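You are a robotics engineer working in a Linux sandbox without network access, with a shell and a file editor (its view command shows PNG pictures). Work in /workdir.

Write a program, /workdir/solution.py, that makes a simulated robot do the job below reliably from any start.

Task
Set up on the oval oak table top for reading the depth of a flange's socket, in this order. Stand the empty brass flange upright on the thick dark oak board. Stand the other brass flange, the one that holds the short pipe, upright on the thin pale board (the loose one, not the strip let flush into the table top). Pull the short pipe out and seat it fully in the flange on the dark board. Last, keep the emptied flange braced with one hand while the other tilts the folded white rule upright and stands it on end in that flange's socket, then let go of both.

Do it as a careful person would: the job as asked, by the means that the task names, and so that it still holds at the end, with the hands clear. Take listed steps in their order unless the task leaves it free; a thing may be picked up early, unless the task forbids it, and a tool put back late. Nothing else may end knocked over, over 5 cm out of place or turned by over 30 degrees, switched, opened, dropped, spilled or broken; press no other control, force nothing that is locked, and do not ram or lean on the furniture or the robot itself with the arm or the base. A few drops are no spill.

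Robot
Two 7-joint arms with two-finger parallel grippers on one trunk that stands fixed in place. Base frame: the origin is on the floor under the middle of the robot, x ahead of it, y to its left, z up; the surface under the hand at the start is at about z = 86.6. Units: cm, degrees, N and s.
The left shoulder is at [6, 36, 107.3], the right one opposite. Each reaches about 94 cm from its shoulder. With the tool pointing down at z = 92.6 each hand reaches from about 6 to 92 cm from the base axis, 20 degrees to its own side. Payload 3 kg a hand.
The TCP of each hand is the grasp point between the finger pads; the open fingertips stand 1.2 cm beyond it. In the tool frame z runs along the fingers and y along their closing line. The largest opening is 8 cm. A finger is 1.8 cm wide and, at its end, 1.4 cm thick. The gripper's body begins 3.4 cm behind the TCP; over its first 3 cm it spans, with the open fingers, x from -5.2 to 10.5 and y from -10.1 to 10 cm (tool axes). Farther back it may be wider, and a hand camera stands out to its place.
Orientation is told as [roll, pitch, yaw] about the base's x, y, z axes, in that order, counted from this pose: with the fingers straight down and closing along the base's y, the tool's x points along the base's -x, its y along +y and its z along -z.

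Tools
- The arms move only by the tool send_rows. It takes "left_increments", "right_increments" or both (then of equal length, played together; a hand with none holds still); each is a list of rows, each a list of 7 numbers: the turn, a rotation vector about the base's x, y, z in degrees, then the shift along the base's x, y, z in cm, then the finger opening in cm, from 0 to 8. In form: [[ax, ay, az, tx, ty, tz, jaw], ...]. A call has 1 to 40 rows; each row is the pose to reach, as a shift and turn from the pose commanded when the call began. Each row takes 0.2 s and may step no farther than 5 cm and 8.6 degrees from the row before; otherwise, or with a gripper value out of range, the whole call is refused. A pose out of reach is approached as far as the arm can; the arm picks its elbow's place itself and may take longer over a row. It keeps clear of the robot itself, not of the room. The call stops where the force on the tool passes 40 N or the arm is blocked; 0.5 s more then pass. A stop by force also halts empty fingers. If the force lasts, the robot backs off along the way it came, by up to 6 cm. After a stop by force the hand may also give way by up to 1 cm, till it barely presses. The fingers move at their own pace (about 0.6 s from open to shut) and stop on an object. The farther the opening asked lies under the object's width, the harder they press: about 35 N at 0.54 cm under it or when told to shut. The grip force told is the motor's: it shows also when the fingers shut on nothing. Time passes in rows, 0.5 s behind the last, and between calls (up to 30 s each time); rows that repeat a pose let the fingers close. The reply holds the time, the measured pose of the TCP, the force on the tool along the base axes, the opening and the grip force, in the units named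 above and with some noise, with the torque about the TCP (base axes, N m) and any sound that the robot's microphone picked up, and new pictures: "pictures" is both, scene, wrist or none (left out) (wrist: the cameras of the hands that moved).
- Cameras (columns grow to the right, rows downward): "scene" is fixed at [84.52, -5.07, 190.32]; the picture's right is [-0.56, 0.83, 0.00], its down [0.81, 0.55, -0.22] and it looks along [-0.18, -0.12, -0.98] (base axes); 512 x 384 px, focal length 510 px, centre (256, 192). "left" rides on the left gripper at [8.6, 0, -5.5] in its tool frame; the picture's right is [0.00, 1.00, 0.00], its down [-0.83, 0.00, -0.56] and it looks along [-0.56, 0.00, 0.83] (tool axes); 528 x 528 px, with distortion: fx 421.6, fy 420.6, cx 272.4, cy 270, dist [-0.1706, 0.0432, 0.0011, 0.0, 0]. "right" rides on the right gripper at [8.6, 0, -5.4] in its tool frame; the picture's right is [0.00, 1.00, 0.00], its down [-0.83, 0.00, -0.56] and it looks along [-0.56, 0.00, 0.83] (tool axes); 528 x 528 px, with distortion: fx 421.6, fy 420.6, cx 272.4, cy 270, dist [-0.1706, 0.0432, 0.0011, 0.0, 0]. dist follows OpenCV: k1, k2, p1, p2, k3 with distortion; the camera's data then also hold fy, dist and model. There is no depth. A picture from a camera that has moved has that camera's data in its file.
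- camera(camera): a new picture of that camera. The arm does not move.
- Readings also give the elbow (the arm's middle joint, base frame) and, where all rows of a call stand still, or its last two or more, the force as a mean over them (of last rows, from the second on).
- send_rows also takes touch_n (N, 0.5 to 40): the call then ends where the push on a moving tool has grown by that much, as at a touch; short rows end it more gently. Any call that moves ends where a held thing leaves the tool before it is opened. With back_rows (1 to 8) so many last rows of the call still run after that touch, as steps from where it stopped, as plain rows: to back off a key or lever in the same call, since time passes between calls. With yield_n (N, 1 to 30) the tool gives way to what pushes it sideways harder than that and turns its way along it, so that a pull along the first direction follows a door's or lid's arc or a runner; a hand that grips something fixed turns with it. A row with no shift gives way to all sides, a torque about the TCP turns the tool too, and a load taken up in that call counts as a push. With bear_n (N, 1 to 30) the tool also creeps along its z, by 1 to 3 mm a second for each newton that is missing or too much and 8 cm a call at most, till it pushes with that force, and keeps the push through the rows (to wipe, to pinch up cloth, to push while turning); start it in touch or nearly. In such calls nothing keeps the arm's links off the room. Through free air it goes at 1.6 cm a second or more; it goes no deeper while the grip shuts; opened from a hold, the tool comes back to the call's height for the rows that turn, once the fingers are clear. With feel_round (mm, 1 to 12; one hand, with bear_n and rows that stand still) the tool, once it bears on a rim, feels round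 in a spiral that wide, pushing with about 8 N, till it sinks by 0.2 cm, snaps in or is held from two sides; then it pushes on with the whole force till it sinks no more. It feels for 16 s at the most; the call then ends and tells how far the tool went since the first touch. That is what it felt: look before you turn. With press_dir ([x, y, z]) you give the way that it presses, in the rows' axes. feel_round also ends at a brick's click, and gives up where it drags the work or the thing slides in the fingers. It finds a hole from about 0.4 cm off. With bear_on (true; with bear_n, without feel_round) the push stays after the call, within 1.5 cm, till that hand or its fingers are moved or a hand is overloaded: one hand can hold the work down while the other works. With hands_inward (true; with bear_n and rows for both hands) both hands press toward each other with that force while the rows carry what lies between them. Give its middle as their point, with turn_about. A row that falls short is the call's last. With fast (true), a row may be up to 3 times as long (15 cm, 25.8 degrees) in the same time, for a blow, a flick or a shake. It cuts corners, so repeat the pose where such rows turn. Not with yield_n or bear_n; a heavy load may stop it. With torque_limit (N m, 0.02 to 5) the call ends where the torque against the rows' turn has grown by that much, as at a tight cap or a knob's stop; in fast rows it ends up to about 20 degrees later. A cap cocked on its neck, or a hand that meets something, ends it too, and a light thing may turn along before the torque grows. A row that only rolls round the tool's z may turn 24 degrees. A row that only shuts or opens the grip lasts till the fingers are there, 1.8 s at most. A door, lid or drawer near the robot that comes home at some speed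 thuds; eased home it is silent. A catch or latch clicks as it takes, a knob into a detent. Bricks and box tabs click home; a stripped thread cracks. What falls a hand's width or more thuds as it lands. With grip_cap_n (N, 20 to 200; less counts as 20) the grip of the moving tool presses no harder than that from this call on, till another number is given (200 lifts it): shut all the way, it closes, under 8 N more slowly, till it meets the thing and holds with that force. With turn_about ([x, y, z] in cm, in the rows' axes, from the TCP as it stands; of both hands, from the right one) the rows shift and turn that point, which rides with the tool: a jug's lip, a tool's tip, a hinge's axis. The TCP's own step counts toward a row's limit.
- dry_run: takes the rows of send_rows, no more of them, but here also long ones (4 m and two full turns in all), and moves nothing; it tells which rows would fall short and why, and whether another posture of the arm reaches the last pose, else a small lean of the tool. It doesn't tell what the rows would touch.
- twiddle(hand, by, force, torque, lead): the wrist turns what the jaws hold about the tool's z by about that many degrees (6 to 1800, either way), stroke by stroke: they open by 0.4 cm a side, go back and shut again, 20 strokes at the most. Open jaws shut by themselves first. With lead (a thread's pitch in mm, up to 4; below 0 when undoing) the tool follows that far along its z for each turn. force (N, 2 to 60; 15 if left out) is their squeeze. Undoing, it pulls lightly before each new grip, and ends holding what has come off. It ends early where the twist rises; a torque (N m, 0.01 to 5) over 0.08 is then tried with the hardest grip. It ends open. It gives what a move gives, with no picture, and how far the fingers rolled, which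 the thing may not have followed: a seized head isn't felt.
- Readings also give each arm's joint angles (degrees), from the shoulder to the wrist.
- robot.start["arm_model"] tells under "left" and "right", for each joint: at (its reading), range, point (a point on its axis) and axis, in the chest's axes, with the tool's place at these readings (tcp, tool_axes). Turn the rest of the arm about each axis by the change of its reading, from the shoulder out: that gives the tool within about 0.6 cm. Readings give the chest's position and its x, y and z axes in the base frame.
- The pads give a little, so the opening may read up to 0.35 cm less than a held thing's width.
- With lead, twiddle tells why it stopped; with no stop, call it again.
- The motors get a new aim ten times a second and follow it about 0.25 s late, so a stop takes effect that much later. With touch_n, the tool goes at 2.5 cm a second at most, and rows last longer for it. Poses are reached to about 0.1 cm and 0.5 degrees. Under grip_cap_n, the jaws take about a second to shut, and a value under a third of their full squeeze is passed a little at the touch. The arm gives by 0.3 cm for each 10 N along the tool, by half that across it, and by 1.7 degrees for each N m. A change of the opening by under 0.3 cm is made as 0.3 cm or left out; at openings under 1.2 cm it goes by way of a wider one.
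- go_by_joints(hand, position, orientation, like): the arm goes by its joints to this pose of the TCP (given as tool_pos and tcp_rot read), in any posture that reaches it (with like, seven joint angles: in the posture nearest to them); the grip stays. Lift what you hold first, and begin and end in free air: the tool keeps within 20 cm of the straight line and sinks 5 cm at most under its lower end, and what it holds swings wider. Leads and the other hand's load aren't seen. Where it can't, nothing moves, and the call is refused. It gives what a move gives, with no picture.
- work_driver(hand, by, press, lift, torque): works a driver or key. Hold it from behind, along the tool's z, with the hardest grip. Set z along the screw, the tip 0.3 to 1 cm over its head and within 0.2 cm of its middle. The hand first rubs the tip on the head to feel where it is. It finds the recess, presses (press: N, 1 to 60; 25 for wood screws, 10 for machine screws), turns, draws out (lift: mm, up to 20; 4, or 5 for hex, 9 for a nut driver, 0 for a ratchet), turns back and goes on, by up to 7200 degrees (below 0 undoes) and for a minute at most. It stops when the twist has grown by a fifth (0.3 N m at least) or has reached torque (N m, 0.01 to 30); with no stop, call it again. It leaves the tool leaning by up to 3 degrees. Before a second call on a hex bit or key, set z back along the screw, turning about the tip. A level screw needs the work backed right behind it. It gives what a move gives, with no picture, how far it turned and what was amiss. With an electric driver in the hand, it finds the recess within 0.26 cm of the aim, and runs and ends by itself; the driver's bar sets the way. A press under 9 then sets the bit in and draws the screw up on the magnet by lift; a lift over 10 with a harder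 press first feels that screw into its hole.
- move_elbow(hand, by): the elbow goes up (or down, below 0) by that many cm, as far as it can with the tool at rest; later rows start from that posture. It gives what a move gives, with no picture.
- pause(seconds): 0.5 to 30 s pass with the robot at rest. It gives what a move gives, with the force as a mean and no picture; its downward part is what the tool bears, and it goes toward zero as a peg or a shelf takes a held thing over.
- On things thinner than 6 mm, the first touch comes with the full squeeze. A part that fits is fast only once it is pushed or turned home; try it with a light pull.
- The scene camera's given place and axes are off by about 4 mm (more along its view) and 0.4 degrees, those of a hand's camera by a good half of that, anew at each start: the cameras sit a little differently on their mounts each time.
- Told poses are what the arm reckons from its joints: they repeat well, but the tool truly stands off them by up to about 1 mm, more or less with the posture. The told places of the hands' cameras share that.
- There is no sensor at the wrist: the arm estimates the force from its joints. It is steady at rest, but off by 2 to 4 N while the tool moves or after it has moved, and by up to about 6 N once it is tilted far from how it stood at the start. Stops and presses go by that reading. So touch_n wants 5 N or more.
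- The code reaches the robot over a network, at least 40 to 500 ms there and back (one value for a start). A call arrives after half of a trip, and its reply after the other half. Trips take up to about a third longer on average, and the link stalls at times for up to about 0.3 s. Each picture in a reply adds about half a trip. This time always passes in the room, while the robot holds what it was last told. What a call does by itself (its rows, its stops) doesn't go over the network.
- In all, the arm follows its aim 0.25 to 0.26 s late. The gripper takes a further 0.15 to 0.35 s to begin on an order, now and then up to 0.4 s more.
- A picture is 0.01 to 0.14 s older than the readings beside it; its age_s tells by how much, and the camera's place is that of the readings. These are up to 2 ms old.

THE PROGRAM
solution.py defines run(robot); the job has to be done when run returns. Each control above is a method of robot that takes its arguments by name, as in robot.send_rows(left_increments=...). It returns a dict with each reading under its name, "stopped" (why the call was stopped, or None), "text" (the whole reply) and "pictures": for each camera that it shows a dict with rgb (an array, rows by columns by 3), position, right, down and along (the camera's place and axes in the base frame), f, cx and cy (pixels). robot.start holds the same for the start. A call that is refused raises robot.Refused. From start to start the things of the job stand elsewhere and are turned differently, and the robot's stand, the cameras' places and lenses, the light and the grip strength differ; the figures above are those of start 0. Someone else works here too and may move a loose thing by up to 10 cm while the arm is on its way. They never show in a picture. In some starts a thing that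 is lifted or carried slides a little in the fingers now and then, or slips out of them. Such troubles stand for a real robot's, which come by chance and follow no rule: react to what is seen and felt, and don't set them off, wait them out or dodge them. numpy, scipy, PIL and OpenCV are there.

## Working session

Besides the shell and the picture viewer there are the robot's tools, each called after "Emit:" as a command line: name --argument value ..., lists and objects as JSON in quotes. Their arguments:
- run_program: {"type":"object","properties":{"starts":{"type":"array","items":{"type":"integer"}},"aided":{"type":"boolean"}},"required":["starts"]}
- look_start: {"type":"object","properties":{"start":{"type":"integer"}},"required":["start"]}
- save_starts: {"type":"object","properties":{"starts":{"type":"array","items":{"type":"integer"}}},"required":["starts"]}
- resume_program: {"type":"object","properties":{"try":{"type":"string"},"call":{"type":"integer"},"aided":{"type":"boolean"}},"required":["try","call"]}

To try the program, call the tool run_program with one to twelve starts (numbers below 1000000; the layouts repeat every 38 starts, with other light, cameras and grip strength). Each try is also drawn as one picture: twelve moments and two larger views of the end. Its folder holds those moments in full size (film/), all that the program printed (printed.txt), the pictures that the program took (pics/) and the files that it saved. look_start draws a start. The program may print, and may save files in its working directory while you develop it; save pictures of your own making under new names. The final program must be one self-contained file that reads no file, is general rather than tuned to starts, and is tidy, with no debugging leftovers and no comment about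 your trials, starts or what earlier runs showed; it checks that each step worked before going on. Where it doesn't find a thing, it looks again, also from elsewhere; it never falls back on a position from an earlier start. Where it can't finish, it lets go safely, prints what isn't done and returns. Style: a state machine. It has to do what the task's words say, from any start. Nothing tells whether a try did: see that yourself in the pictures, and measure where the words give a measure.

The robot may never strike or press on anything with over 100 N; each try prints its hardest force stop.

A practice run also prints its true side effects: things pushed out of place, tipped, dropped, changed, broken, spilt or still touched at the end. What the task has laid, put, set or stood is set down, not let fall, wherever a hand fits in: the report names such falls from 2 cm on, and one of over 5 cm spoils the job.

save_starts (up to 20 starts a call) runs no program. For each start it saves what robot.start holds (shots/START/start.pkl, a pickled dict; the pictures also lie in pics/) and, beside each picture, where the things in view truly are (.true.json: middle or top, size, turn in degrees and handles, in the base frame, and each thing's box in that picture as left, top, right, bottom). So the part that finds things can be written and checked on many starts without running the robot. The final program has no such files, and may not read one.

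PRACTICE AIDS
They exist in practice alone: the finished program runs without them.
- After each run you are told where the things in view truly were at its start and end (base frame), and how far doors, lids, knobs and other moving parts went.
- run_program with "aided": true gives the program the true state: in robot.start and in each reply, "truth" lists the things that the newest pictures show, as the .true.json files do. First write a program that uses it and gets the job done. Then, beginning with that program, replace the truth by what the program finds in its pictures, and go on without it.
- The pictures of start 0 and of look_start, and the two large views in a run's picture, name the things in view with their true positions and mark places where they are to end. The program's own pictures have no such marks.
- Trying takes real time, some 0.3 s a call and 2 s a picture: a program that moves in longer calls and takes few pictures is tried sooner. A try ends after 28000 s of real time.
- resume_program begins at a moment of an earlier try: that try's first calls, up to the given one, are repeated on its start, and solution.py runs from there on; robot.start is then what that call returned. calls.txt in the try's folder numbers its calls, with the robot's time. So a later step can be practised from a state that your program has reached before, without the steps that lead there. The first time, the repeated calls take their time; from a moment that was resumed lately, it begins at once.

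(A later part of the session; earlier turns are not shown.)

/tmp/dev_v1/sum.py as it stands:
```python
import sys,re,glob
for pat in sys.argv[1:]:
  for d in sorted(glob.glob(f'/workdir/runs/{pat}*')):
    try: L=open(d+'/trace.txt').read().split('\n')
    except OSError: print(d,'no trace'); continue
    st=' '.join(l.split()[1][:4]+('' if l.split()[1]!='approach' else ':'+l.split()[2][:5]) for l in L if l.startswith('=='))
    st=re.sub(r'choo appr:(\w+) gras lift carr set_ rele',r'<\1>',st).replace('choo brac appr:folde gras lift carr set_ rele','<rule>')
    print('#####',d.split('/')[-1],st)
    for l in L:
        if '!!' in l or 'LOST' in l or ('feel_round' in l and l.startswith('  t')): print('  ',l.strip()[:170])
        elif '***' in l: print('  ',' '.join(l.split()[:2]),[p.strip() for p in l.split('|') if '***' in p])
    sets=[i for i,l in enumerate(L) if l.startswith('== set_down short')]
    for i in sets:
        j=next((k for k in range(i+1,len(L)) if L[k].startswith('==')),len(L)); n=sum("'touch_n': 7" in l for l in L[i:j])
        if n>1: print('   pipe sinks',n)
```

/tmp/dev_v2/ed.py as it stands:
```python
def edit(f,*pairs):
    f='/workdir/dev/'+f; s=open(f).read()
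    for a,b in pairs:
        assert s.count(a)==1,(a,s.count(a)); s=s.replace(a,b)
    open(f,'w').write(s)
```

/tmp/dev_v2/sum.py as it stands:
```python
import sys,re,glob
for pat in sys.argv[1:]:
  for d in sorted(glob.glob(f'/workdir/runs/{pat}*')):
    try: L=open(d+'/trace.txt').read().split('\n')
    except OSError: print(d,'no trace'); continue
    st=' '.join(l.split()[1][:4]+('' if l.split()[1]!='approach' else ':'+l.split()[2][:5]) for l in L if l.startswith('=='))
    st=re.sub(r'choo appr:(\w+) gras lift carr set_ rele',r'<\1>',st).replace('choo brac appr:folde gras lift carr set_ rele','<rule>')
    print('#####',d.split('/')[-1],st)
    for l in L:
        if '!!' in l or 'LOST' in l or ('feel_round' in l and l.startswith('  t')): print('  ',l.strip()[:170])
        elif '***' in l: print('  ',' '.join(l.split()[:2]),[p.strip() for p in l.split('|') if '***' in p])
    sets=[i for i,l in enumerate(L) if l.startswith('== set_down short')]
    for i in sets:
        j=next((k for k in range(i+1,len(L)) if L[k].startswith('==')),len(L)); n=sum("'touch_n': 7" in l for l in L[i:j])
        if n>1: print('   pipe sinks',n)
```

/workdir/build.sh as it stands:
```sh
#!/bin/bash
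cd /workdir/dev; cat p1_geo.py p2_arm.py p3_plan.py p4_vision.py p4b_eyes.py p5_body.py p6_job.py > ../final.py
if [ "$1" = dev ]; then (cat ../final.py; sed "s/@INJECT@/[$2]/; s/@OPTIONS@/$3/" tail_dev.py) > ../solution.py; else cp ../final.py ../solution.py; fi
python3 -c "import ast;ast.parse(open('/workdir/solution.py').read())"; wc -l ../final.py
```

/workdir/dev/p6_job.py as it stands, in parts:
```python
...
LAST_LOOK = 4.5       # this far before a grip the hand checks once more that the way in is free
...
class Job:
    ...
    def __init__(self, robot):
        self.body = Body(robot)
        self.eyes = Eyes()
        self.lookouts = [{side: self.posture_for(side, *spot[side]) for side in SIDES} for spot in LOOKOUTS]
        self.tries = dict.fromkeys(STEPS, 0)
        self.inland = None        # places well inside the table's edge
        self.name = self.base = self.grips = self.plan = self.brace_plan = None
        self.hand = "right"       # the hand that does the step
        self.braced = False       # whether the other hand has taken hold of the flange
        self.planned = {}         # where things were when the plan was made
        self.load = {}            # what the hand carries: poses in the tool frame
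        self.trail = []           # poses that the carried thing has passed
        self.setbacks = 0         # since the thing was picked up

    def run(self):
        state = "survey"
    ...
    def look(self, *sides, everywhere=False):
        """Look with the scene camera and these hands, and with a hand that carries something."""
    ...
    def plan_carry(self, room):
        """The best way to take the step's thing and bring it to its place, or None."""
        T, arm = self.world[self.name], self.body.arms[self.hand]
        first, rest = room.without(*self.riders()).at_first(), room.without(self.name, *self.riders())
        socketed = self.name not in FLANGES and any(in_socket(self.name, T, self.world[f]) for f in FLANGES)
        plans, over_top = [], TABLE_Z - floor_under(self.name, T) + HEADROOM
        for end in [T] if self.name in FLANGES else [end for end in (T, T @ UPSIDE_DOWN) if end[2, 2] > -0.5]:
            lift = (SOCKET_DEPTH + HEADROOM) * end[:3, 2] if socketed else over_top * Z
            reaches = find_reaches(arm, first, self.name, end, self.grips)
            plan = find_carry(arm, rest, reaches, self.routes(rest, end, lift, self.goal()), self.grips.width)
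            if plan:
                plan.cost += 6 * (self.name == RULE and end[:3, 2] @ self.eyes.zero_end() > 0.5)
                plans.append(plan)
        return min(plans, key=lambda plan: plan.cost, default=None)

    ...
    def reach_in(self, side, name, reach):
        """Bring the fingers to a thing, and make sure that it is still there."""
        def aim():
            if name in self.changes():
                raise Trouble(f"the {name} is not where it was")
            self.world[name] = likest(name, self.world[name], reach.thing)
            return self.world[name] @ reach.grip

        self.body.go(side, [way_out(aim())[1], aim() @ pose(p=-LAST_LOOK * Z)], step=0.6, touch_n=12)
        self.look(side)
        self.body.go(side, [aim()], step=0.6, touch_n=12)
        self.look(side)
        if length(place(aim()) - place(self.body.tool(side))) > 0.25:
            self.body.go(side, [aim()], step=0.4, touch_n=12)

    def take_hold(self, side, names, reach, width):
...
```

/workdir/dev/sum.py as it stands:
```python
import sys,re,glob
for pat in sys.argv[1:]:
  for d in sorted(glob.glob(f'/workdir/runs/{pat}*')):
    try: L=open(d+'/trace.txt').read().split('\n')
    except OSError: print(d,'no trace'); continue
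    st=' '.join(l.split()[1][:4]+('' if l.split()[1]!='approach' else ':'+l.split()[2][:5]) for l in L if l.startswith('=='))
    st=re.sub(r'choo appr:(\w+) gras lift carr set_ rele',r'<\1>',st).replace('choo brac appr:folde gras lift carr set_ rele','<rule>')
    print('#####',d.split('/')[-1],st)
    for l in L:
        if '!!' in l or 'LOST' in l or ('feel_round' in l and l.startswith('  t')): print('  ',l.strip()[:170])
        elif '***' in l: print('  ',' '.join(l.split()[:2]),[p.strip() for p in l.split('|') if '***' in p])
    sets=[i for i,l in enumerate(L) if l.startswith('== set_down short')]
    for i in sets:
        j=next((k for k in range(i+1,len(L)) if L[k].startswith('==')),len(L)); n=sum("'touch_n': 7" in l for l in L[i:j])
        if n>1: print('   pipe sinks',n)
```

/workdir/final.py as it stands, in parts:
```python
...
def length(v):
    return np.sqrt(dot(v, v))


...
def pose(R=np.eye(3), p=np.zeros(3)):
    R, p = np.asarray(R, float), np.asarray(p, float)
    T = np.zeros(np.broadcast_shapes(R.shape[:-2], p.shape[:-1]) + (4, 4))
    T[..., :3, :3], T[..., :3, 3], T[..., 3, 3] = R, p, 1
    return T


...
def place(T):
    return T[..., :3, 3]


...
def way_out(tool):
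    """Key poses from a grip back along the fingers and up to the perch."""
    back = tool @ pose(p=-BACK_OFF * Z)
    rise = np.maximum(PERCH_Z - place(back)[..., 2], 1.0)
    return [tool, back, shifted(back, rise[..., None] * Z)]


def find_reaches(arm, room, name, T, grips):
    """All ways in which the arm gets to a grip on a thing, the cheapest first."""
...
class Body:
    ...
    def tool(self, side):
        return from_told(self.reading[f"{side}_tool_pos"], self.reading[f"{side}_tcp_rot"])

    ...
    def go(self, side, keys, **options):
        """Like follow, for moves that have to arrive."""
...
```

```bash
cd /workdir && cat dev/p4_vision.py | sed -n 1,203p; python3 dev/sum.py 036 2>/dev/null | cut -c1-900
```

```text
# ---------------------------------------------------------------- outlines of the things

STRETCH = (np.arange(4) + 0.5) / 4      # where a short stretch of an edge is sampled


def straight_edge(start, end, a, b, pieces, rounding=0.0, crease=True):
    """Samples of an edge between faces with the normals a and b.

    A crease also shows where both faces are in view; other edges only as a silhouette.
    """
    u = (np.arange(pieces)[:, None] + STRETCH)[..., None] / pieces
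    return start + u * (end - start), a, b, rounding, crease, np.inf


def round_edge(radius, z, outward, upward, pieces, rounding, crease=False, narrow=np.inf):
    """Samples of a rim; a narrow end face next to it blurs it in coarse pictures."""
    radial = turn(Z, (np.arange(pieces)[:, None] + STRETCH) * 360 / pieces) @ X
    points = (radius - outward * rounding) * radial + (z - upward * rounding) * Z
    return points, outward * radial, upward * Z, rounding, crease, narrow


def flanks(radius, foot, top, pieces):
    """The sides of a cylinder, as four edges along its axis that are rounded by its radius."""
    return [straight_edge(foot * Z, top * Z, a, np.cross(Z, a), pieces, radius, False) for a in (X, Y, -X, -Y)]


def box_edges(half, piece, fewest):
    edges = []
    for along, a, b in ((X, Y, Z), (Y, Z, X), (Z, X, Y)):
        reach = along * half * 0.94
        for i, j in grid((-1, 1), (-1, 1)):
            middle = (i * a + j * b) * half
            pieces = max(fewest, round(2 * length(reach) / piece))
            edges.append(straight_edge(middle - reach, middle + reach, i * a, j * b, pieces))
    return edges


class Outline:
    """All edges of a thing in its own frame, as stretches by samples."""

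    def __init__(self, edges):
        def gather(field, *shape):
            return np.concatenate([np.broadcast_to(edge[field], edge[0].shape[:2] + shape) for edge in edges])

        self.points, self.a, self.b = (gather(field, 3) for field in (0, 1, 2))
        self.rounding, self.crease, self.narrow = (gather(field) for field in (3, 4, 5))
        self.tangent = np.cross(self.a, self.b)

    def seen_from(self, eye, T, step):
        """Points on the edges, directions across them, and whether they show at this step size."""
        ray = (eye - place(T)) @ axes(T) - self.points
        end_on = np.abs(dot(unit(ray), self.tangent)) > 0.88
        ray -= dot(ray, self.tangent)[..., None] * self.tangent
        sine = np.minimum(self.rounding / (length(ray) + 1e-6), 0.9)[..., None]
        ray = unit(ray)
        across = np.cross(self.tangent, ray)
        a, b, middle = dot(ray, self.a), dot(ray, self.b), unit(self.a + self.b)
        grazing = sine * ray + np.sqrt(1 - sine ** 2) * np.sign(dot(across, middle))[..., None] * across
        silhouette = a * b < 0
        points = self.points + self.rounding[..., None] * np.where(silhouette[..., None], grazing, middle)
        shown = (silhouette | (self.crease & (a > 0) & (b > 0))) & ((b < 0) | (self.narrow > 12 * step))
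        return apply(T, points), across @ axes(T).T, shown & ~end_on


FLANGE_OUTLINE = Outline(
    [round_edge(PLATE_RADIUS, -FLANGE_HEIGHT / 2, 1, -1, 14, 0.12),
     round_edge(PLATE_RADIUS - 0.03, PLATE_HEIGHT - FLANGE_HEIGHT / 2, 1, 1, 14, 0.45),
     round_edge(HUB_RADIUS, FLANGE_HEIGHT / 2, 1, 1, 10, 0.3, narrow=HUB_RADIUS - BORE_RADIUS),
     round_edge(BORE_RADIUS, FLANGE_HEIGHT / 2, -1, 1, 10, 0.12, crease=True)]
    + flanks(HUB_RADIUS - 0.02, -1.2, FLANGE_HEIGHT / 2 - 0.4, 2))
PIPE_OUTLINE = Outline(
    [round_edge(PIPE_RADIUS, end * PIPE_LENGTH / 2, 1, end, 8, 0.03, narrow=0.2) for end in (-1, 1)]
    + [round_edge(PIPE_BORE, end * PIPE_LENGTH / 2, -1, end, 8, 0.03, crease=True) for end in (-1, 1)]
    + flanks(PIPE_RADIUS, -PIPE_LENGTH / 2, PIPE_LENGTH / 2, 5))
OUTLINES = {SPARE: FLANGE_OUTLINE, HOLDER: FLANGE_OUTLINE, PIPE: PIPE_OUTLINE,
            RULE: Outline(box_edges(HALF[RULE], 3.2, 2)),
            DARK: Outline(box_edges(HALF[DARK], 3.5, 1)),
            PALE: Outline(box_edges(HALF[PALE], 3.0, 1))}


def distance_along(name, T, eye, rays, shrink):
    """How far rays from the eye go before they enter a thing; infinite if they miss it."""
    origin, rays = (eye - place(T)) @ axes(T), rays @ axes(T) + 1e-9

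    def slabs(low, high):
        a, b = (low + shrink - origin) / rays, (high - shrink - origin) / rays
        return np.minimum(a, b), np.maximum(a, b)

    if name not in STACKS:
        enter, leave = slabs(-HALF[name], HALF[name])
        spans = [(enter.max(-1), leave.min(-1))]
    else:
        spans, square = [], dot(rays[..., :2], rays[..., :2])
        closest = -(rays[..., :2] @ origin[:2]) / square
        for radius, foot, top in STACKS[name]:
            chord = closest ** 2 - (origin[:2] @ origin[:2] - (radius - shrink) ** 2) / square
            chord = np.sqrt(np.maximum(chord, 0))
            enter, leave = slabs(foot, top)
            spans.append((np.maximum(enter[..., 2], closest - chord),
                          np.minimum(leave[..., 2], closest + chord)))
    return np.min([np.where((0 < enter) & (enter < leave), enter, np.inf) for enter, leave in spans], 0)


# ---------------------------------------------------------------- one picture

# From the logarithms of red, green and blue to lightness, warmth and greenness.
CHANNELS = np.array([[1 / 3, 1 / 3, 1 / 3], [1.2, 0, -1.2], [-1, 2, -1]], np.float32)
COARSE = 4            # pixels to a cell of the map of what is covered


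class View:
    """A picture, with its camera and with the balls of the arms that may hide things in it."""

    def __init__(self, camera, picture, balls):
        self.camera, self.balls = camera, balls
        self.told = pose(np.transpose([picture[key] for key in ("right", "down", "along")]), picture["position"])
        self.pose = self.told
        self.focal = np.array([picture["f"], picture.get("fy", picture["f"])])
        self.centre = np.array([picture["cx"], picture["cy"]])
        self.distortion = np.array(picture.get("dist", np.zeros(5)), float)
        self.colours = np.log(picture["rgb"].astype(np.float32) + 25) @ CHANNELS.T
        self.clipped = picture["rgb"].max(-1) > 248
        self.size = np.array(self.colours.shape[1::-1])
        self.blurs = {}

    @property
    def eye(self):
        return place(self.pose)

    def project(self, points):
        """Pixels of points, and whether they lie in the picture."""
        x, y, z = np.moveaxis((points - self.eye) @ axes(self.pose), -1, 0)
        x, y = x / np.maximum(z, 1), y / np.maximum(z, 1)
        k1, k2, p1, p2, k3 = self.distortion
        r2 = x * x + y * y
        scale = 1 + r2 * (k1 + r2 * (k2 + r2 * k3)) + 2 * (p1 * y + p2 * x)
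        pixels = np.stack([x * scale + p2 * r2, y * scale + p1 * r2], -1) * self.focal + self.centre - 0.5
        inside = (z > 1) & ((pixels > 1) & (pixels < self.size - 2)).all(-1)
        return np.where(inside[..., None], pixels, 0), inside

    def pixel_size(self, points):
        return length(points - self.eye) / self.focal[0]

    def sample(self, pixels, blur):
        level = round(2 * math.log2(max(blur, 0.6)))
        if level not in self.blurs:
            self.blurs[level] = cv2.GaussianBlur(self.colours, (0, 0), 2 ** (level / 2))
        rows = pixels.reshape(len(pixels), -1, 2).astype(np.float32)
        return cv2.remap(self.blurs[level], rows, None, cv2.INTER_LINEAR).reshape(*pixels.shape[:-1], 3)

    def free_range(self, rays, things, shrink):
        """How far rays go before they meet an arm or one of the things."""
        centres, radii = self.balls[0] - self.eye, self.balls[1] + 0.5
        along = rays @ centres.T
        hit = (along > 1) & (dot(centres, centres) - along ** 2 < radii ** 2) & (length(centres) > radii + 1)
        ranges = [np.where(hit, along - radii, np.inf).min(-1)]
        return np.min(ranges + [distance_along(name, T, self.eye, rays, shrink) for name, T in things], 0)

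    def cover(self, things):
        """A coarse map of where an arm or one of the things shows."""
        cells = np.stack(np.meshgrid(*[np.arange(COARSE / 2, size, COARSE) for size in self.size]), -1)
        flat = ((cells - self.centre) / self.focal).reshape(-1, 1, 2)
        flat = cv2.undistortPoints(flat, np.eye(3), self.distortion)
        rays = unit(np.c_[flat[:, 0], np.ones(len(flat))]) @ axes(self.pose).T
        return np.isfinite(self.free_range(rays, things, -0.2)).reshape(cells.shape[:2])

    def edge_profiles(self, name, T, things, step, reach):
        """Strength of the picture's edges across each visible stretch of a thing's outline.

        Returns each stretch's middle and direction across, its offsets in cm, and the strengths.
        """
        points, across, shown = OUTLINES[name].seen_from(self.eye, T, max(step, 0.7 * self.pixel_size(place(T))))
        rays = points - self.eye
        shown &= self.free_range(unit(rays), things, 0.22) > length(rays) - 0.4
        steps = np.maximum(step, 0.7 * self.pixel_size(points.mean(1)))
        offsets = steps[:, None] * np.arange(-reach - 1, reach + 2)
        pixels, inside = self.project(points[:, :, None] + offsets[:, None, :, None] * across[:, :, None])
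        shown &= inside.all(-1)
        keep = shown.sum(1) >= 3
        if not keep.any():
            return None
        share = shown[keep] / shown[keep].sum(1, keepdims=True)
        blur = 0.8 * np.median(steps[keep] / self.pixel_size(points[keep].mean(1)))
        colours = np.einsum("gs,gsoc->goc", share, self.sample(pixels[keep], blur))
        middles, across = (np.einsum("gs,gsc->gc", share, v[keep]) for v in (points, across))
        return middles, unit(across), offsets[keep, 1:-1], length(colours[:, 2:] - colours[:, :-2])

    def spots(self, points, things, shrink, slack=0.0, blur=0.7):
        """Colours at points, and whether they are in view."""
        pixels, shown = self.project(points)
        rays = points - self.eye
        shown &= self.free_range(unit(rays), things, shrink) > length(rays) - slack
        return self.sample(pixels, blur), shown

    def pipe_mouth(self, T, things):
        """For each spot in view in the pipe's near opening, whether it is dark."""
        end = np.sign((self.eye - place(T)) @ T[:3, 2])
        points = apply(T, ring(0.6 * PIPE_BORE, end * PIPE_LENGTH / 2, 6))
        colours, shown = self.spots(points, things, 0.22, slack=0.8)
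        shown &= end * unit(self.eye - points) @ T[:3, 2] > 0.35
        return ((colours[:, 0] < 4.8) & (colours[:, 1] < 0.6))[shown]
##### 036_start421 surv choo appr:empty gras lift carr reco surv <empty> choo appr:pipe gras lift put_ rele <pipe> choo appr:short gras lift carr reco surv choo appr:short gras lift carr reco surv choo appr:short gras lift carr set_ put_ rele surv choo appr:short gras lift carr reco surv <short> surv choo appr:folde gras lift carr reco surv choo brac appr:folde gras lift carr reco surv choo brac appr:folde reco surv choo brac appr:folde gras reco surv choo brac appr:folde gras reco surv choo brac appr:folde gras reco surv choo brac appr:folde reco surv choo brac appr:folde reco surv choo brac appr:folde reco surv choo fini
   !! TROUBLE the right hand stopped in row 4 (right hand): the held thing left the tool; the commanded pose is now the measured one
   !! INJECTED slip short pipe foot z 103.2 [ 69.9 -19.8 109.1] after 2.4
   !! TROUBLE the right hand injected slip
   !! INJECTED slip short pipe foot z 99.7 [ 79.6 -25.4 106. ] after 9.4
   !! TROUBLE the right hand injected slip
   look 36 ['tube 4/14 e1.06 *** (0.02 0.08 1.06 tilt 90.1/74)']
   look 37 ['tube 6/21 e1.20 *** (-0.49 1.08 -0.20 tilt 0.3/19)']
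   look 38 ['tube 5/15 e1.19 *** (-0.52 1.05 -0.25 tilt 0.2/19)']
   look 39 ['tube 13/21 e1.30 *** (-0.56 1.16 -0.18 tilt 0.2/19)']
   look 40 ['tube 10/20 e1.24 *** (-0.58 1.07 -0.23 tilt 0.2/19)']
   look 41 ['tube 7/16 e1.28 *** (-0.54 1.14 -0.20 tilt 0.5/19)']
   t330.8 send_rows right 2 {'bear_n': 9, 'feel_round': 3} [85.76, -41.38, 110.24] F [-0.7, 0.7, 3.3] w 4.71 19.7
   look 42 ['tube 17/21 e1.20 *** (-0.53 1.03 0.31 tilt 2.3/16)']
   look 43 ['tube 14/20 e1.59 *** (-0.70 1.35 0.48 tilt 1.5/16)']
   look 44 ['tube 8/16 e1.68 *** (-0.77 1.40 0.54 tilt 0.3/18)']
   t358.3 send_rows right 2 {'bear_n': 9, 'feel_round': 3} [86.22, -42.42, 110.38] F [0.2, -1.2, 2.0] w 4.71 19.9
   look 45 ['tube 12/19 e1.43 *** (-0.55 1.18 0.59 tilt 0.3/13)']
   look 46 ['tube 12/21 e1.46 *** (-0.57 1.21 0.60 tilt 0.6/13)']
   look 47 ['tube 11/15 e1.80 *** (-0.78 1.52 0.58 tilt 4.7/14)']
   t385.2 send_rows right 2 {'bear_n': 9, 'feel_round': 3} [86.56, -42.49, 110.39] F [0.1, 1.4, 3.0] w 4.71 19.5
   look 48 ['tube 12/18 e1.58 *** (-0.70 1.35 0.44 tilt 0.6/15)']
   look 49 ['tube 13/18 e1.51 *** (-0.68 1.29 0.39 tilt 0.3/15)']
   !! TROUBLE the right hand stopped in row 6 (right hand): the held thing left the tool; the commanded pose is now the measured one
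   !! INJECTED slip folded rule foot z 93.0 [ 53.1 -26.1  94.7] after 4.0
   !! TROUBLE the right hand injected slip
   !! INJECTED slip folded rule foot z 100.5 [ 62.5 -16.7 112.3] after 8.8
   !! TROUBLE the right hand injected slip
   look 77 ['rule 14/49 e118.64 *** (30.52 26.83 111.46 tilt 0.2/90)']
   look 78 ['rule 41/74 e93.26 *** (21.61 1.08 90.71 tilt 71.8/90)']
   look 79 ['rule 12/15 e113.13 *** (35.14 31.22 102.91 tilt 15.9/90)']
   look 80 ['rule 11/17 e111.18 *** (30.39 29.06 102.92 tilt 15.5/90)']
   look 81 ['rule 11/17 e111.15 *** (30.38 28.98 102.91 tilt 15.3/90)']
   look 82 ['rule 8/10 e111.14 *** (30.40 28.95 102.91 tilt 15.4/90)']
   !! TROUBLE the folded rule is not where it was
   look 83 ['rule 17/33 e111.01 *** (30.36 28.98 102.77 tilt 15.9/90)']
   look 84 ['rule 14/19 e111.04 *** (30.35 28.96 102.81 tilt 15.9/90)']
   look 85 ['rule 17/20 e111.02 *** (30.33 28.98 102.79 tilt 15.9/90)']
   look 86 ['rule 15/20 e111.04 *** (30.34 28.98 102.80 tilt 15.9/90)']
   !! TROUBLE the right fingers closed to 0.0 cm
   look 90 ['rule 14/32 e111.00 *** (30.35 28.90 102.78 tilt 15.8/90)']
   look 91 ['rule 14/19 e111.03 *** (30.32 28.91 102.82 tilt 15.8/90)']
   look 92 ['rule 15/20 e111.02 *** (30.33 28.94 102.80 tilt 15.8/90)']
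   look 93 ['rule 16/20 e111.01 *** (30.38 28.92 102.78 tilt 15.8/90)']
   !! TROUBLE the right fingers closed to 0.0 cm
   look 97 ['rule 14/30 e111.02 *** (30.38 28.91 102.80 tilt 15.8/90)']
   look 98 ['rule 15/19 e111.01 *** (30.37 28.89 102.79 tilt 15.8/90)']
   look 99 ['rule 12/20 e110.99 *** (30.35 28.92 102.78 tilt 15.8/90)']
   look 100 ['rule 13/20 e110.99 *** (30.36 28.94 102.76 tilt 15.8/90)']
   !! TROUBLE the right fingers closed to 0.0 cm
   look 104 ['rule 14/32 e111.01 *** (30.37 28.89 102.80 tilt 15.8/90)']
   look 105 ['rule 13/19 e111.01 *** (30.36 28.88 102.80 tilt 15.8/90)']
   look 106 ['rule 13/18 e111.69 *** (30.66 28.96 103.42 tilt 14.8/90)']
   look 107 ['rule 12/17 e111.64 *** (30.60 28.91 103.40 tilt 14.6/90)']
   !! TROUBLE the folded rule is not where it was
   again folded rule LOST  43.0s
   look 110 ['rule 37/69 e93.05 *** (21.56 -0.39 90.52 tilt 73.7/90)']
   look 111 ['rule 11/16 e112.64 *** (33.15 30.45 103.26 tilt 7.0/90)']
   look 112 ['rule 9/16 e112.64 *** (33.14 30.48 103.25 tilt 6.9/90)']
   look 113 ['rule 8/13 e112.64 *** (33.19 30.49 103.23 tilt 7.0/90)']
   look 114 ['rule 4/8 e112.62 *** (33.18 30.48 103.22 tilt 7.0/90)']
   !! TROUBLE the folded rule is not where it was
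   again folded rule LOST  43.8s
   look 116 ['rule 42/69 e93.92 *** (21.52 0.09 91.42 tilt 78.0/90)']
   look 117 ['rule 13/16 e112.11 *** (31.86 29.94 103.23 tilt 8.8/90)']
   look 118 ['rule 14/16 e112.22 *** (31.89 29.97 103.34 tilt 9.2/90)']
   look 119 ['rule 10/15 e112.21 *** (31.90 29.96 103.33 tilt 9.1/90)']
   look 120 ['rule 4/8 e112.21 *** (31.89 29.97 103.33 tilt 9.1/90)']
   !! TROUBLE the folded rule is not where it was
   look 121 ['rule 10/15 e119.51 *** (55.26 0.05 105.97 tilt 6.2/90)']
   pipe sinks 4
##### 036_start422 surv choo appr:empty gras reco surv <empty> <pipe> choo appr:short gras lift carr reco surv choo appr:short gras lift carr reco surv choo appr:short gras lift carr reco surv <short> surv choo brac appr:folde gras lift carr reco surv choo appr:folde gras lift carr brac carr reco surv choo brac appr:folde reco surv choo reco surv choo reco surv choo reco surv choo reco surv choo reco surv choo reco surv choo fini
   again empty flange LOST  0.3s
   !! TROUBLE the empty flange is not where it was
   !! INJECTED slip short pipe foot z 103.2 [ 68.3 -15.3 109. ] after 4.0
   !! TROUBLE the right hand injected slip
   !! INJECTED slip short pipe foot z 93.1 [ 76.1 -15.8  96.5] after 1.1
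   !! TROUBLE the right hand injected slip
   !! TROUBLE the right hand stopped in row 7 (right hand): the held thing left the tool; the commanded pose is now the measured one
   !! INJECTED slip folded rule foot z 100.5 [ 65.6  -5.  112.3] after 11.3
   !! TROUBLE the right hand injected slip
   !! INJECTED slip folded rule foot z 100.6 [ 57.6  -2.1 112.4] after 12.8
   !! TROUBLE the right hand injected slip
   look 55 ['rule 7/28 e122.85 *** (45.64 -24.14 111.48 tilt 0.2/90)']
   look 56 ['rule 10/24 e122.83 *** (45.60 -24.15 111.47 tilt 0.2/90)']
   look 57 ['rule 30/45 e106.52 *** (42.32 -34.74 91.37 tilt 79.0/90)']
   look 58 ['rule 13/15 e119.03 *** (53.37 -25.77 103.23 tilt 5.8/90)']
   look 59 ['rule 11/15 e119.03 *** (53.40 -25.69 103.23 tilt 5.5/90)']
   look 60 ['rule 7/10 e119.03 *** (53.41 -25.66 103.23 tilt 5.6/90)']
   look 61 ['rule 6/8 e119.04 *** (53.45 -25.70 103.21 tilt 5.6/90)']
   !! TROUBLE the folded rule is not where it was
   look 62 ['rule 54/89 e125.85 *** (83.73 -32.81 88.05 tilt 90.9/90)']
   !! TROUBLE no way found to move the folded rule
   look 63 ['rule 57/89 e125.85 *** (83.72 -32.81 88.05 tilt 91.0/90)']
   !! TROUBLE no way found to move the folded rule
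   look 64 ['rule 54/89 e125.89 *** (83.74 -32.85 88.08 tilt 91.0/90)']
   !! TROUBLE no way found to move the folded rule
   look 65 ['rule 53/89 e125.91 *** (83.75 -32.85 88.09 tilt 91.0/90)']
   !! TROUBLE no way found to move the folded rule
   look 66 ['rule 53/89 e125.92 *** (83.75 -32.87 88.11 tilt 91.0/90)']
   !! TROUBLE no way found to move the folded rule
   look 67 ['rule 55/89 e125.95 *** (83.76 -32.89 88.12 tilt 91.0/90)']
   !! TROUBLE no way found to move the folded rule
   look 68 ['rule 47/80 e125.96 *** (83.76 -32.89 88.13 tilt 91.0/90)']
##### 036_start423 surv <empty> <pipe> choo appr:short gras lift carr reco surv choo appr:short gras lift carr reco surv <short> surv choo appr:folde gras lift carr brac carr set_ rele surv choo fini
   !! INJECTED slip short pipe foot z 103.3 [ 68.8 -11.3 109.1] after 1.0
   !! TROUBLE the right hand injected slip
   !! INJECTED slip short pipe foot z 103.3 [5.560e+01 1.000e-01 1.091e+02] after 8.1
   !! TROUBLE the right hand injected slip
   t272.2 send_rows right 2 {'bear_n': 9, 'feel_round': 3} [85.33, -34.16, 103.34] F [0.9, 0.6, 6.5] w 4.78 37.4 stopped in row 2 (right hand): it sank and bears again, or i
   pipe sinks 3
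##### 036_start424 surv <empty> choo appr:pipe gras lift carr reco surv <pipe> choo appr:short gras lift carr reco surv choo appr:short gras lift carr reco surv <short> surv choo brac appr:folde gras lift carr reco surv choo reco surv choo reco surv choo reco surv choo reco surv choo reco surv choo reco surv choo reco surv choo reco surv choo fini
   !! TROUBLE the right hand stopped in row 12 (right hand): the held thing left the tool; the commanded pose is now the measured one
   !! INJECTED slip short pipe foot z 103.3 [ 64.9 -16.1 109.2] after 2.2
   !! TROUBLE the right hand injected slip
   !! INJECTED slip short pipe foot z 103.2 [ 75.8 -34.6 109.1] after 9.6
   !! TROUBLE the right hand injected slip
   !! INJECTED slip folded rule foot z 100.6 [ 60.2 -12.5 112.4] after 2.8
   !! TROUBLE the right hand injected slip
   look 43 ['rule 21/31 e143.32 *** (76.20 84.18 87.45 tilt 90.0/90)']
   !! TROUBLE no way found to move the folded rule
   look 44 ['rule 21/31 e143.32 *** (76.18 84.19 87.46 tilt 90.0/90)']
   !! TROUBLE no way found to move the folded rule
   look 45 ['rule 20/31 e143.33 *** (76.19 84.20 87.45 tilt 90.0/90)']
   !! TROUBLE no way found to move the folded rule
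   look 46 ['rule 20/31 e143.33 *** (76.20 84.19 87.46 tilt 90.0/90)']
   !! TROUBLE no way found to move the folded rule
   look 47 ['rule 21/31 e143.34 *** (76.22 84.20 87.45 tilt 90.0/90)']
   !! TROUBLE no way found to move the folded rule
   look 48 ['rule 20/31 e143.35 *** (76.24 84.19 87.45 tilt 90.0/90)']
   !! TROUBLE no way found to move the folded rule
   look 49 ['rule 21/31 e143.36 *** (76.25 84.19 87.46 tilt 90.0/90)']
   !! TROUBLE no way found to move the folded rule
   look 50 ['rule 20/31 e143.36 *** (76.26 84.19 87.45 tilt 90.0/90)']
   !! TROUBLE no way found to move the folded rule
   look 51 ['rule 20/31 e143.37 *** (76.27 84.19 87.45 tilt 90.0/90)']
##### 036_start425 surv <empty> <pipe> choo appr:short gras lift carr reco surv choo appr:short gras lift carr reco surv choo appr:short gras lift reco surv choo appr:short gras lift reco surv <short> surv choo brac appr:folde gras lift carr reco surv choo brac appr:folde gras lift carr reco surv choo brac appr:folde gras lift carr reco surv <rule> surv choo fini
   !! INJECTED slip short pipe foot z 103.3 [ 67.2 -13.7 109.2] after 2.2
   !! TROUBLE the right hand injected slip
   !! INJECTED slip short pipe foot z 96.8 [ 72.2 -20.5 102.4] after 4.1
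   !! TROUBLE the right hand injected slip
   !! TROUBLE the right hand stopped in row 4 (right hand): the held thing left the tool; the commanded pose is now the measured one
   !! TROUBLE the right hand stopped in row 4 (right hand): the held thing left the tool; the commanded pose is now the measured one
   t384.5 send_rows right 2 {'bear_n': 9, 'feel_round': 3} [75.88, -40.99, 110.39] F [2.4, 0.2, 5.6] w 4.71 30.5
   t404.1 send_rows right 2 {'bear_n': 9, 'feel_round': 3} [76.19, -40.69, 104.96] F [-0.2, 1.2, -2.4] w 4.71 29.8 stopped in row 2 (right hand): it sank and bears again, or
   !! INJECTED slip folded rule foot z 92.8 [ 66.1 -19.7 102.9] after 11.3
   !! TROUBLE the right hand injected slip
   !! INJECTED slip folded rule foot z 92.9 [ 73.8 -22.5  93.8] after 2.4
   !! TROUBLE the right hand injected slip
   !! INJECTED slip folded rule foot z 93.0 [ 66.8 -22.6  95. ] after 1.0
   !! TROUBLE the right hand injected slip
   pipe sinks 4
##### 036_start426 surv <empty> <pipe> choo appr:short gras lift carr reco surv choo appr:short gras lift carr reco surv <short> surv choo brac appr:folde gras lift carr reco surv <rule> surv choo fini
   !! INJECTED slip short pipe foot z 103.3 [ 70.6 -21.5 109.2] after 11.0
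   !! TROUBLE the right hand injected slip
   !! INJECTED slip short pipe foot z 103.2 [ 77.8 -31.  109.1] after 10.6
   !! TROUBLE the right hand injected slip
   !! INJECTED slip folded rule foot z 100.6 [ 60.5 -15.7 112.4] after 4.6
   !! TROUBLE the right hand injected slip
##### 036_start427 surv <empty> <pipe> choo appr:short gras lift carr reco surv choo appr:short gras lift carr reco surv <short> surv choo brac appr:folde gras lift carr reco surv choo brac appr:folde gras lift carr reco surv choo brac appr:folde gras lift carr reco surv <rule> surv choo fini
   !! INJECTED slip short pipe foot z 103.3 [ 72.1 -13.9 109.2] after 6.0
   !! TROUBLE the right hand injected slip
   !! INJECTED slip short pipe foot z 95.7 [ 79.7 -13.7 100.8] after 5.9
   !! TROUBLE the right hand injected slip
   !! INJECTED slip folded rule foot z 100.6 [ 64.1  -5.9 112.4] after 7.9
   !! TROUBLE the right hand injected slip
   !! INJECTED slip folded rule foot z 100.7 [ 64.2  -4.7 112.5] after 11.8
   !! TROUBLE the right hand injected slip
   !! INJECTED slip folded rule foot z 93.0 [46.7 -6.6 93.9] after 2.1
   !! TROUBLE the right hand injected slip
##### 036_start428 surv <empty> <pipe> choo appr:short gras lift carr reco surv choo appr:short gras lift carr reco surv <short> surv choo brac appr:folde gras lift carr reco surv choo brac appr:folde gras lift carr reco surv choo brac appr:folde gras lift carr reco surv choo brac appr:folde gras reco surv choo brac appr:folde gras reco surv choo brac appr:folde gras reco surv choo brac appr:folde gras reco surv choo brac appr:folde gras reco surv choo brac appr:folde gras reco surv choo fini
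   !! INJECTED slip short pipe foot z 103.3 [ 84.  -25.8 109.1] after 17.8
   !! TROUBLE the right hand injected slip
   !! INJECTED slip short pipe foot z 103.2 [ 85.  -26.3 109. ] after 1.1
   !! TROUBLE the right hand injected slip
   t293.9 send_rows right 2 {'bear_n': 9, 'feel_round': 3} [94.97, -33.09, 104.83] F [0.9, 0.8, -5.6] w 4.82 41.6 stopped in row 2 (right hand): it sank and bears again, or 
   !! INJECTED slip folded rule foot z 96.0 [ 65.4 -23.  107.5] after 13.2
   !! TROUBLE the right hand injected slip
   !! INJECTED slip folded rule foot z 100.6 [ 64.5 -12.2 112.3] after 9.6
   !! TROUBLE the right hand injected slip
   !! INJECTED slip folded rule foot z 100.6 [ 64.6 -12.7 112.4] after 9.7
   !! TROUBLE the right hand injected slip
   !! TROUBLE the right hand stopped in row 5 (right hand): the force on the tool changed by as much as was asked; the commanded pose now lies on the row's line, as far alon
   !! TROUBLE the right hand stopped in row 5 (right hand): the force on the tool changed by as much as was asked; the commanded pose now lies on the row's line, as far alon
   !! TROUBLE the right hand stopped in row 5 (right hand): the force on the tool changed by as much as was asked; the commanded pose now lies on the row's line, as far alon
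   !! TROUBLE the right hand stopped in row 5 (right hand): the force on the tool changed by as much as was asked; the commanded pose now lies on the row's line, as far alon
   !! TROUBLE the right hand stopped in row 5 (right hand): the force on the tool changed by as much as was asked; the commanded pose now lies on the row's line, as far alon
   !! TROUBLE the right hand stopped in row 5 (right hand): the force on the tool changed by as much as was asked; the commanded pose now lies on the row's line, as far alon
   pipe sinks 3
```

```bash
cd /workdir && for s in 421 422 424 428; do echo "## $s"; tail -4 runs/036_start$s/printed.txt | cut -c1-200; done; grep -n -A14 "== grasp folded" runs/036_start428/trace.txt | tail -50 | cut -c1-260; cat dev/sl.py; cat dev/t27.py
```

```text
## 421
approach: the folded rule is not where it was
approach: the folded rule is not where it was
Not done: the folded rule is not seen standing in the pipe flange.
cpu 515 s, 371 MB, 122 looks
## 422
choose: no way found to move the folded rule
choose: no way found to move the folded rule
Not done: the folded rule is not seen standing in the pipe flange.
cpu 768 s, 328 MB, 69 looks
## 424
choose: no way found to move the folded rule
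choose: no way found to move the folded rule
Not done: the folded rule is not seen standing in the pipe flange.
cpu 511 s, 347 MB, 52 looks
## 428
grasp: the right hand stopped in row 5 (right hand): the force on the tool changed by as much as was asked; the commanded pose now lies on the row's line, as far along as the tool got
grasp: the right hand stopped in row 5 (right hand): the force on the tool changed by as much as was asked; the commanded pose now lies on the row's line, as far along as the tool got
Not done: the folded rule is not seen standing in the pipe flange.
cpu 176 s, 338 MB, 94 looks
525-  t872.5 send_rows left 7  [69.73, -2.09, 116.07] F [-4.5, 1.5, -0.5] w 7.98 0.0  
526-  t873.8 send_rows left 2  [69.73, -2.08, 116.03] F [-3.6, 1.3, -0.3] w 7.98 0.1  
--
555:== grasp folded rule right cpu 159
556-  t927.5 send_rows right 16 {'touch_n': 12} [54.03, -31.81, 92.94] F [0.8, 1.0, 2.4] w 5.8 0.1  
557-  t928.6 send_rows right 1  [54.03, -31.81, 92.96] F [0.7, 1.1, 2.5] w 5.8 0.1  
558-     look 80 ['s', 'r']  | empty 16/17 e0.39 | hold 13/13 e0.05 (0.01 0.04 0.02 tilt 1.2/0) | dark 22/22 e0.26 | tube 14/14 e0.23 | pale 5/6 e0.05 | rule 24/29 e0.12 (-0.00 -0.09 0.08 tilt 90.0/90)
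559-  t931.4 send_rows right 10 {'touch_n': 12} [54.07, -31.91, 91.67] F [0.1, 1.7, 1.8] w 5.8 0.0 stopped in row 5 (right hand): the force on the tool changed by as much as was asked; the commanded pose now lies on the row's line, as far along as t 
560-!! TROUBLE the right hand stopped in row 5 (right hand): the force on the tool changed by as much as was asked; the commanded pose now lies on the row's line, as far along as the tool got
561-== recover folded rule right cpu 160
562-  t933.8 pause right 0  [54.06, -31.9, 91.68] F [0.3, 1.8, 1.5] w 5.8 0.1  
563-  t938.1 send_rows right 17  [53.92, -31.6, 104.16] F [-0.4, 1.1, -1.5] w 5.8 0.0  
564-  t940.2 send_rows right 6  [53.88, -31.53, 116.04] F [-1.1, 2.4, 0.9] w 5.8 0.0  
565-  t941.8 send_rows right 2  [53.9, -31.53, 116.01] F [-1.0, 2.2, 1.1] w 7.99 0.1  
566-  t943.3 send_rows left 2  [64.89, -11.62, 96.81] F [-3.3, 4.2, 0.1] w 7.98 0.1  
567-  t947.6 send_rows left 17  [69.74, -2.11, 100.96] F [-4.6, 3.0, 0.5] w 7.98 0.2  
568-  t950.0 send_rows left 7  [69.72, -2.1, 116.01] F [-2.2, 4.2, -0.9] w 7.98 0.0  
569-  t951.3 send_rows left 2  [69.72, -2.11, 115.98] F [-2.3, 4.2, -0.8] w 7.98 0.1  
--
599:== grasp folded rule right cpu 166
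600-  t1005.6 send_rows right 16 {'touch_n': 12} [54.02, -31.94, 92.96] F [-0.6, 2.3, -0.1] w 5.8 0.2  
601-  t1006.7 send_rows right 1  [54.02, -31.94, 92.94] F [-0.8, 2.2, -0.1] w 5.8 0.0  
602-     look 86 ['s', 'r']  | empty 16/17 e0.41 | hold 13/13 e0.11 (0.05 0.07 -0.07 tilt 1.3/0) | dark 22/22 e0.28 | tube 14/14 e0.24 | pale 4/6 e0.06 | rule 24/29 e0.13 (0.03 -0.09 0.08 tilt 89.9/90)
603-  t1009.5 send_rows right 10 {'touch_n': 12} [54.08, -31.94, 91.68] F [1.5, 3.6, 0.3] w 5.8 0.2 stopped in row 5 (right hand): the force on the tool changed by as much as was asked; the commanded pose now lies on the row's line, as far along as t 
604-!! TROUBLE the right hand stopped in row 5 (right hand): the force on the tool changed by as much as was asked; the commanded pose now lies on the row's line, as far along as the tool got
605-== recover folded rule right cpu 167
606-  t1011.9 pause right 0  [54.07, -31.96, 91.68] F [1.0, 3.6, 0.2] w 5.8 0.0  
607-  t1016.3 send_rows right 17  [53.94, -31.61, 104.13] F [2.0, 2.1, -1.4] w 5.8 0.1  
608-  t1018.5 send_rows right 6  [53.88, -31.62, 115.98] F [0.0, 1.4, 0.1] w 5.8 0.0  
609-  t1020.2 send_rows right 2  [53.89, -31.61, 116.01] F [-0.1, 1.4, 0.1] w 7.99 0.0  
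610-  t1022.5 send_rows left 2  [65.0, -11.69, 96.65] F [-4.2, 4.0, 0.4] w 7.97 0.1  
611-  t1026.8 send_rows left 17  [69.82, -2.14, 100.93] F [-2.3, 3.1, -0.4] w 7.97 0.1  
612-  t1029.2 send_rows left 7  [69.8, -2.14, 116.01] F [-2.9, 4.4, -0.5] w 7.97 0.0  
613-  t1030.5 send_rows left 2  [69.8, -2.15, 115.98] F [-2.9, 4.4, -0.4] w 7.97 0.0  
--
641:== grasp folded rule right cpu 174
642-  t1083.6 send_rows right 16 {'touch_n': 12} [54.04, -31.84, 92.97] F [-1.0, 1.4, 0.0] w 5.8 0.1  
643-  t1084.7 send_rows right 1  [54.04, -31.84, 92.99] F [-1.0, 1.5, 0.0] w 5.8 0.0  
644-     look 92 ['s', 'r']  | empty 16/17 e0.41 | hold 13/13 e0.03 (0.02 -0.02 0.01 tilt 1.3/0) | dark 22/22 e0.28 | tube 14/14 e0.23 | pale 5/7 e0.08 | rule 24/29 e0.12 (0.02 -0.09 0.08 tilt 90.0/90)
645-  t1087.5 send_rows right 10 {'touch_n': 12} [54.08, -31.93, 91.7] F [-1.8, 1.3, 1.5] w 5.8 0.1 stopped in row 5 (right hand): the force on the tool changed by as much as was asked; the commanded pose now lies on the row's line, as far along as t 
646-!! TROUBLE the right hand stopped in row 5 (right hand): the force on the tool changed by as much as was asked; the commanded pose now lies on the row's line, as far along as the tool got
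647-== recover folded rule right cpu 174
648-  t1089.9 pause right 0  [54.08, -31.92, 91.7] F [-1.6, 1.6, 0.9] w 5.8 0.1  
649-  t1094.2 send_rows right 17  [54.03, -31.7, 104.22] F [-1.5, 3.0, -0.6] w 5.8 0.1  
650-  t1096.4 send_rows right 6  [54.01, -31.65, 116.0] F [-2.1, 2.1, 1.5] w 5.8 0.1  
651-  t1098.3 send_rows right 2  [54.01, -31.63, 115.97] F [-1.8, 2.0, 1.2] w 7.99 0.1  
652-  t1100.0 send_rows left 2  [65.08, -11.78, 96.82] F [-4.6, 4.5, -0.3] w 7.98 0.0  
653-  t1104.4 send_rows left 17  [69.9, -2.31, 101.04] F [-3.3, 3.9, -0.7] w 7.98 0.2  
654-  t1106.7 send_rows left 7  [69.89, -2.32, 116.07] F [-2.4, 4.1, 0.3] w 7.98 0.1  
655-  t1108.1 send_rows left 2  [69.89, -2.32, 116.03] F [-2.4, 4.1, 0.3] w 7.98 0.1  
exec(open('/workdir/dev/vt.py').read())
show_look(sys.argv[1],list(map(int,sys.argv[2:])))
"""offline: plan from a recorded look: t27.py run k dz..."""
src=open('/workdir/dev/t23.py').read(); exec(src[:src.index("if __name__")])
run,k=sys.argv[1],int(sys.argv[2]); s=int(run.split('start')[1])%38
for dz in map(float,sys.argv[3:]):
    job=staged(s,0,0,0); rec=load_look(run,k)[0]; job.world.update({n:shifted(T,dz*Z) for n,T in rec['after'].items()})
    print('dz',dz,{n:place(T) for n,T in job.world.items()})
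    job.name,job.base=RULE,HOLDER; job.grips=rule_grips(abs(job.world[RULE][2,1])>0.7)
    for job.hand in ('right','left'):
        arm=job.body.arms[job.hand]; waiting=job.room(job.hand,job.lookouts[0][other_side(job.hand)]); T=job.world[RULE]
        print(job.hand,[desc(b) for b in job.plan_braces()],[desc(b) for b in job.plan_braces(RULE)])
        for end in (T,T@UPSIDE_DOWN):
            r=find_reaches(arm,waiting,RULE,end,job.grips); print('  end',end[:3,2],len(r),[desc(x) for x in r[:5]])
        p=job.plan_carry(waiting); print('  no brace',p and (p.cost,desc(p.reach)))
        t=time.time(); p=job.plan_step(); print('  step',p[0] and (p[0].cost,desc(p[0].reach),p[2]),time.time()-t)
```

```bash
cd /workdir && cat > /tmp/e1.py <<'EOF'
exec(open('/workdir/dev/ed.py').read())
edit('p6_job.py',
("""        self.setbacks = 0         # since the thing was picked up
""","""        self.setbacks = 0         # since the thing was picked up
        self.barred = []          # grips on the way to which the fingers have met something
"""),
("""            reaches = find_reaches(arm, first, self.name, end, self.grips)
""","""            reaches = find_reaches(arm, first, self.name, end, self.grips)
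            for reach in reaches:
                reach.cost += sum(8 * (length(place(end @ reach.grip) - spot) < 3) for spot in self.barred)
"""),
("""        self.body.go(side, [way_out(aim())[1], aim() @ pose(p=-LAST_LOOK * Z)], step=0.6, touch_n=12)
        self.look(side)
        self.body.go(side, [aim()], step=0.6, touch_n=12)
        self.look(side)
        if length(place(aim()) - place(self.body.tool(side))) > 0.25:
            self.body.go(side, [aim()], step=0.4, touch_n=12)
""","""        def feel_to(*keys, step=0.6):
            try:
                self.body.go(side, keys, step=step, touch_n=12)
            except Trouble:
                self.barred.append(place(aim()))
                raise

        feel_to(way_out(aim())[1], aim() @ pose(p=-LAST_LOOK * Z))
        self.look(side)
        feel_to(aim())
        self.look(side)
        if length(place(aim()) - place(self.body.tool(side))) > 0.25:
            feel_to(aim(), step=0.4)
"""))
EOF
python3 /tmp/e1.py; ./build.sh; cat dev/t5.py; export OMP_NUM_THREADS=1 OPENBLAS_NUM_THREADS=1; (python3 dev/t5.py $(seq 0 39) $(seq 200 219) > /tmp/t5a.txt 2>&1 &) ; timeout 560 python3 dev/t5.py $(seq 220 279) > /tmp/t5b.txt 2>&1; wc -l /tmp/t5?.txt; grep -c -e '\*\*\*' -e MISSING /tmp/t5?.txt
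```

```text
1972 ../final.py
exec(open('/workdir/dev/vt.py').read())
import resource
for s in map(int,sys.argv[1:]):
    d,T=TR.load(s); W=world_of(T); arms={k:Arm(k,d) for k in('left','right')}
    views=[View(cam,pic,balls_of(arms,d)) for cam,pic in d['pictures'].items()]
    e=Eyes(); t=time.time(); e.look(views,'right',from_told(d['right_tool_pos'],d['right_tcp_rot']),{},True); out=''
    for n in W:
        if n not in e.belief.things: out+=' | %s MISSING'%n; continue
        f=fit_outlines([n],e.belief,views); er=displacement(n,W[n],e.belief.things[n])
        out+=' | %s %d/%d e%.2f%s'%(n[:7],sum(f.matches),len(f.matches),er,' ***' if er>0.8 else '')
    z=e.zero_end()@W[RULE][:3,2] if RULE in e.belief.things else 9
    print(s,'%.1fs'%(time.time()-t),out,'zero %.0f'%z,flush=True)
print(resource.getrusage(0).ru_maxrss/1e3)
   40 /tmp/t5a.txt
   42 /tmp/t5b.txt
   82 total
/tmp/t5a.txt:0
/tmp/t5b.txt:0
```

```bash
cd /workdir && export OMP_NUM_THREADS=1 OPENBLAS_NUM_THREADS=1; timeout 560 python3 dev/t5.py $(seq 262 279) > /tmp/t5c.txt 2>&1; wc -l /tmp/t5?.txt; grep -e '\*\*\*' -e MISSING /tmp/t5?.txt; tail -3 /tmp/t5a.txt; cat /tmp/t5?.txt | awk '{print $NF}' | sort | uniq -c; cat /tmp/t5?.txt | grep -o 'e[0-9]\.[0-9]*' | sort | tail -5
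```

```text
   59 /tmp/t5a.txt
   42 /tmp/t5b.txt
   19 /tmp/t5c.txt
  120 total
216 11.7s  | empty f 47/53 e0.11 | pipe fl 29/31 e0.27 | short p 14/14 e0.14 | dark bo 56/57 e0.40 | pale bo 33/41 e0.10 | folded  44/56 e0.33 zero 1
217 10.4s  | empty f 53/60 e0.13 | pipe fl 44/47 e0.03 | short p 30/32 e0.06 | dark bo 58/58 e0.24 | pale bo 70/70 e0.12 | folded  46/56 e0.24 zero -1
218 9.4s  | empty f 43/48 e0.17 | pipe fl 28/30 e0.12 | short p 23/24 e0.17 | dark bo 53/53 e0.20 | pale bo 37/40 e0.08 | folded  45/53 e0.20 zero -1
    117 -1
      2 1
      1 187.468
e0.69
e0.72
e0.73
e0.74
e0.75
```

```bash
cd /workdir && ./build.sh dev "" "drag={SPARE:1}"
```

```text
1972 ../final.py
```

Emit:
run_program --starts '[430,431]' --aided true

```text
start 430: the program ran to its end; ended at 333 s after 129 calls; force stops 0; side effects: none; picture: runs/037_start430/film.png
truly, at the start (base frame, cm): spare flange middle [72.8, -19.1, 93.6], turned -135.0 degrees; dark oak sample middle [82.8, -37.3, 92.3], turned 19.0 degrees; pipe flange middle [84.0, -3.5, 93.6], turned -105.0 degrees; thin test board middle [60.8, -8.5, 91.0], turned -45.0 degrees; short pipe middle [84.0, -3.5, 97.1], turned -125.0 degrees; spare flange socket top [72.8, -19.1, 91.2], turned -147.0 degrees; folding rule middle [57.1, -21.8, 92.1], turned -35.0 degrees; flange socket top [84.0, -3.5, 91.3], turned -135.0 degrees; wireless charger middle [71.7, 8.4, 88.5], turned -143.0 degrees; foam mounting pad middle [71.6, 8.5, 87.2], turned -143.0 degrees; plywood cover plate middle [86.3, 6.4, 90.1], turned -143.0 degrees
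truly, at the end (base frame, cm): spare flange middle [82.9, -37.3, 97.4], turned -134.0 degrees; dark oak sample middle [82.8, -37.3, 92.3], turned 19.0 degrees; pipe flange middle [60.8, -8.5, 94.8], turned -105.0 degrees; thin test board middle [60.8, -8.5, 91.0], turned -45.0 degrees; short pipe middle [82.9, -37.3, 100.9], turned -124.0 degrees; spare flange socket top [82.9, -37.3, 95.0], turned -146.0 degrees; folding rule middle [60.9, -8.3, 104.2], turned -151.0 degrees; flange socket top [60.8, -8.5, 92.5], turned -134.0 degrees; wireless charger middle [71.7, 8.4, 88.5], turned -143.0 degrees; foam mounting pad middle [71.6, 8.5, 87.2], turned -143.0 degrees
choose: no way found to move the empty flange
grasp: the empty flange is not where it was
All four steps are done.
cpu 60 s, 264 MB, 36 looks

start 431: the program ran to its end; ended at 294 s after 128 calls; force stops 0; side effects: none; picture: runs/037_start431/film.png
truly, at the start (base frame, cm): spare flange middle [91.2, -28.8, 93.6], turned -128.0 degrees; dark oak sample middle [78.5, -45.2, 92.3], turned 112.0 degrees; pipe flange middle [87.6, -7.0, 93.6], turned -105.0 degrees; thin test board middle [64.3, -12.0, 91.0], turned -45.0 degrees; short pipe middle [87.6, -7.0, 97.1], turned -125.0 degrees; spare flange socket top [91.2, -28.8, 91.2], turned -140.0 degrees; folding rule middle [64.9, -32.8, 92.1], turned 85.0 degrees; flange socket top [87.6, -7.0, 91.3], turned -135.0 degrees; wireless charger middle [75.3, 4.9, 88.5], turned -143.0 degrees; foam mounting pad middle [75.2, 5.0, 87.2], turned -143.0 degrees
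truly, at the end (base frame, cm): spare flange middle [78.6, -45.3, 97.4], turned -127.0 degrees; dark oak sample middle [78.5, -45.2, 92.3], turned 112.0 degrees; pipe flange middle [64.2, -12.0, 94.8], turned -106.0 degrees; thin test board middle [64.4, -12.0, 91.0], turned -45.0 degrees; short pipe middle [78.7, -45.3, 100.9], turned -126.0 degrees; spare flange socket top [78.6, -45.3, 95.0], turned -139.0 degrees; folding rule middle [64.3, -12.1, 104.2], turned -156.0 degrees; flange socket top [64.2, -12.0, 92.5], turned -136.0 degrees
All four steps are done.
cpu 48 s, 269 MB, 36 looks
```

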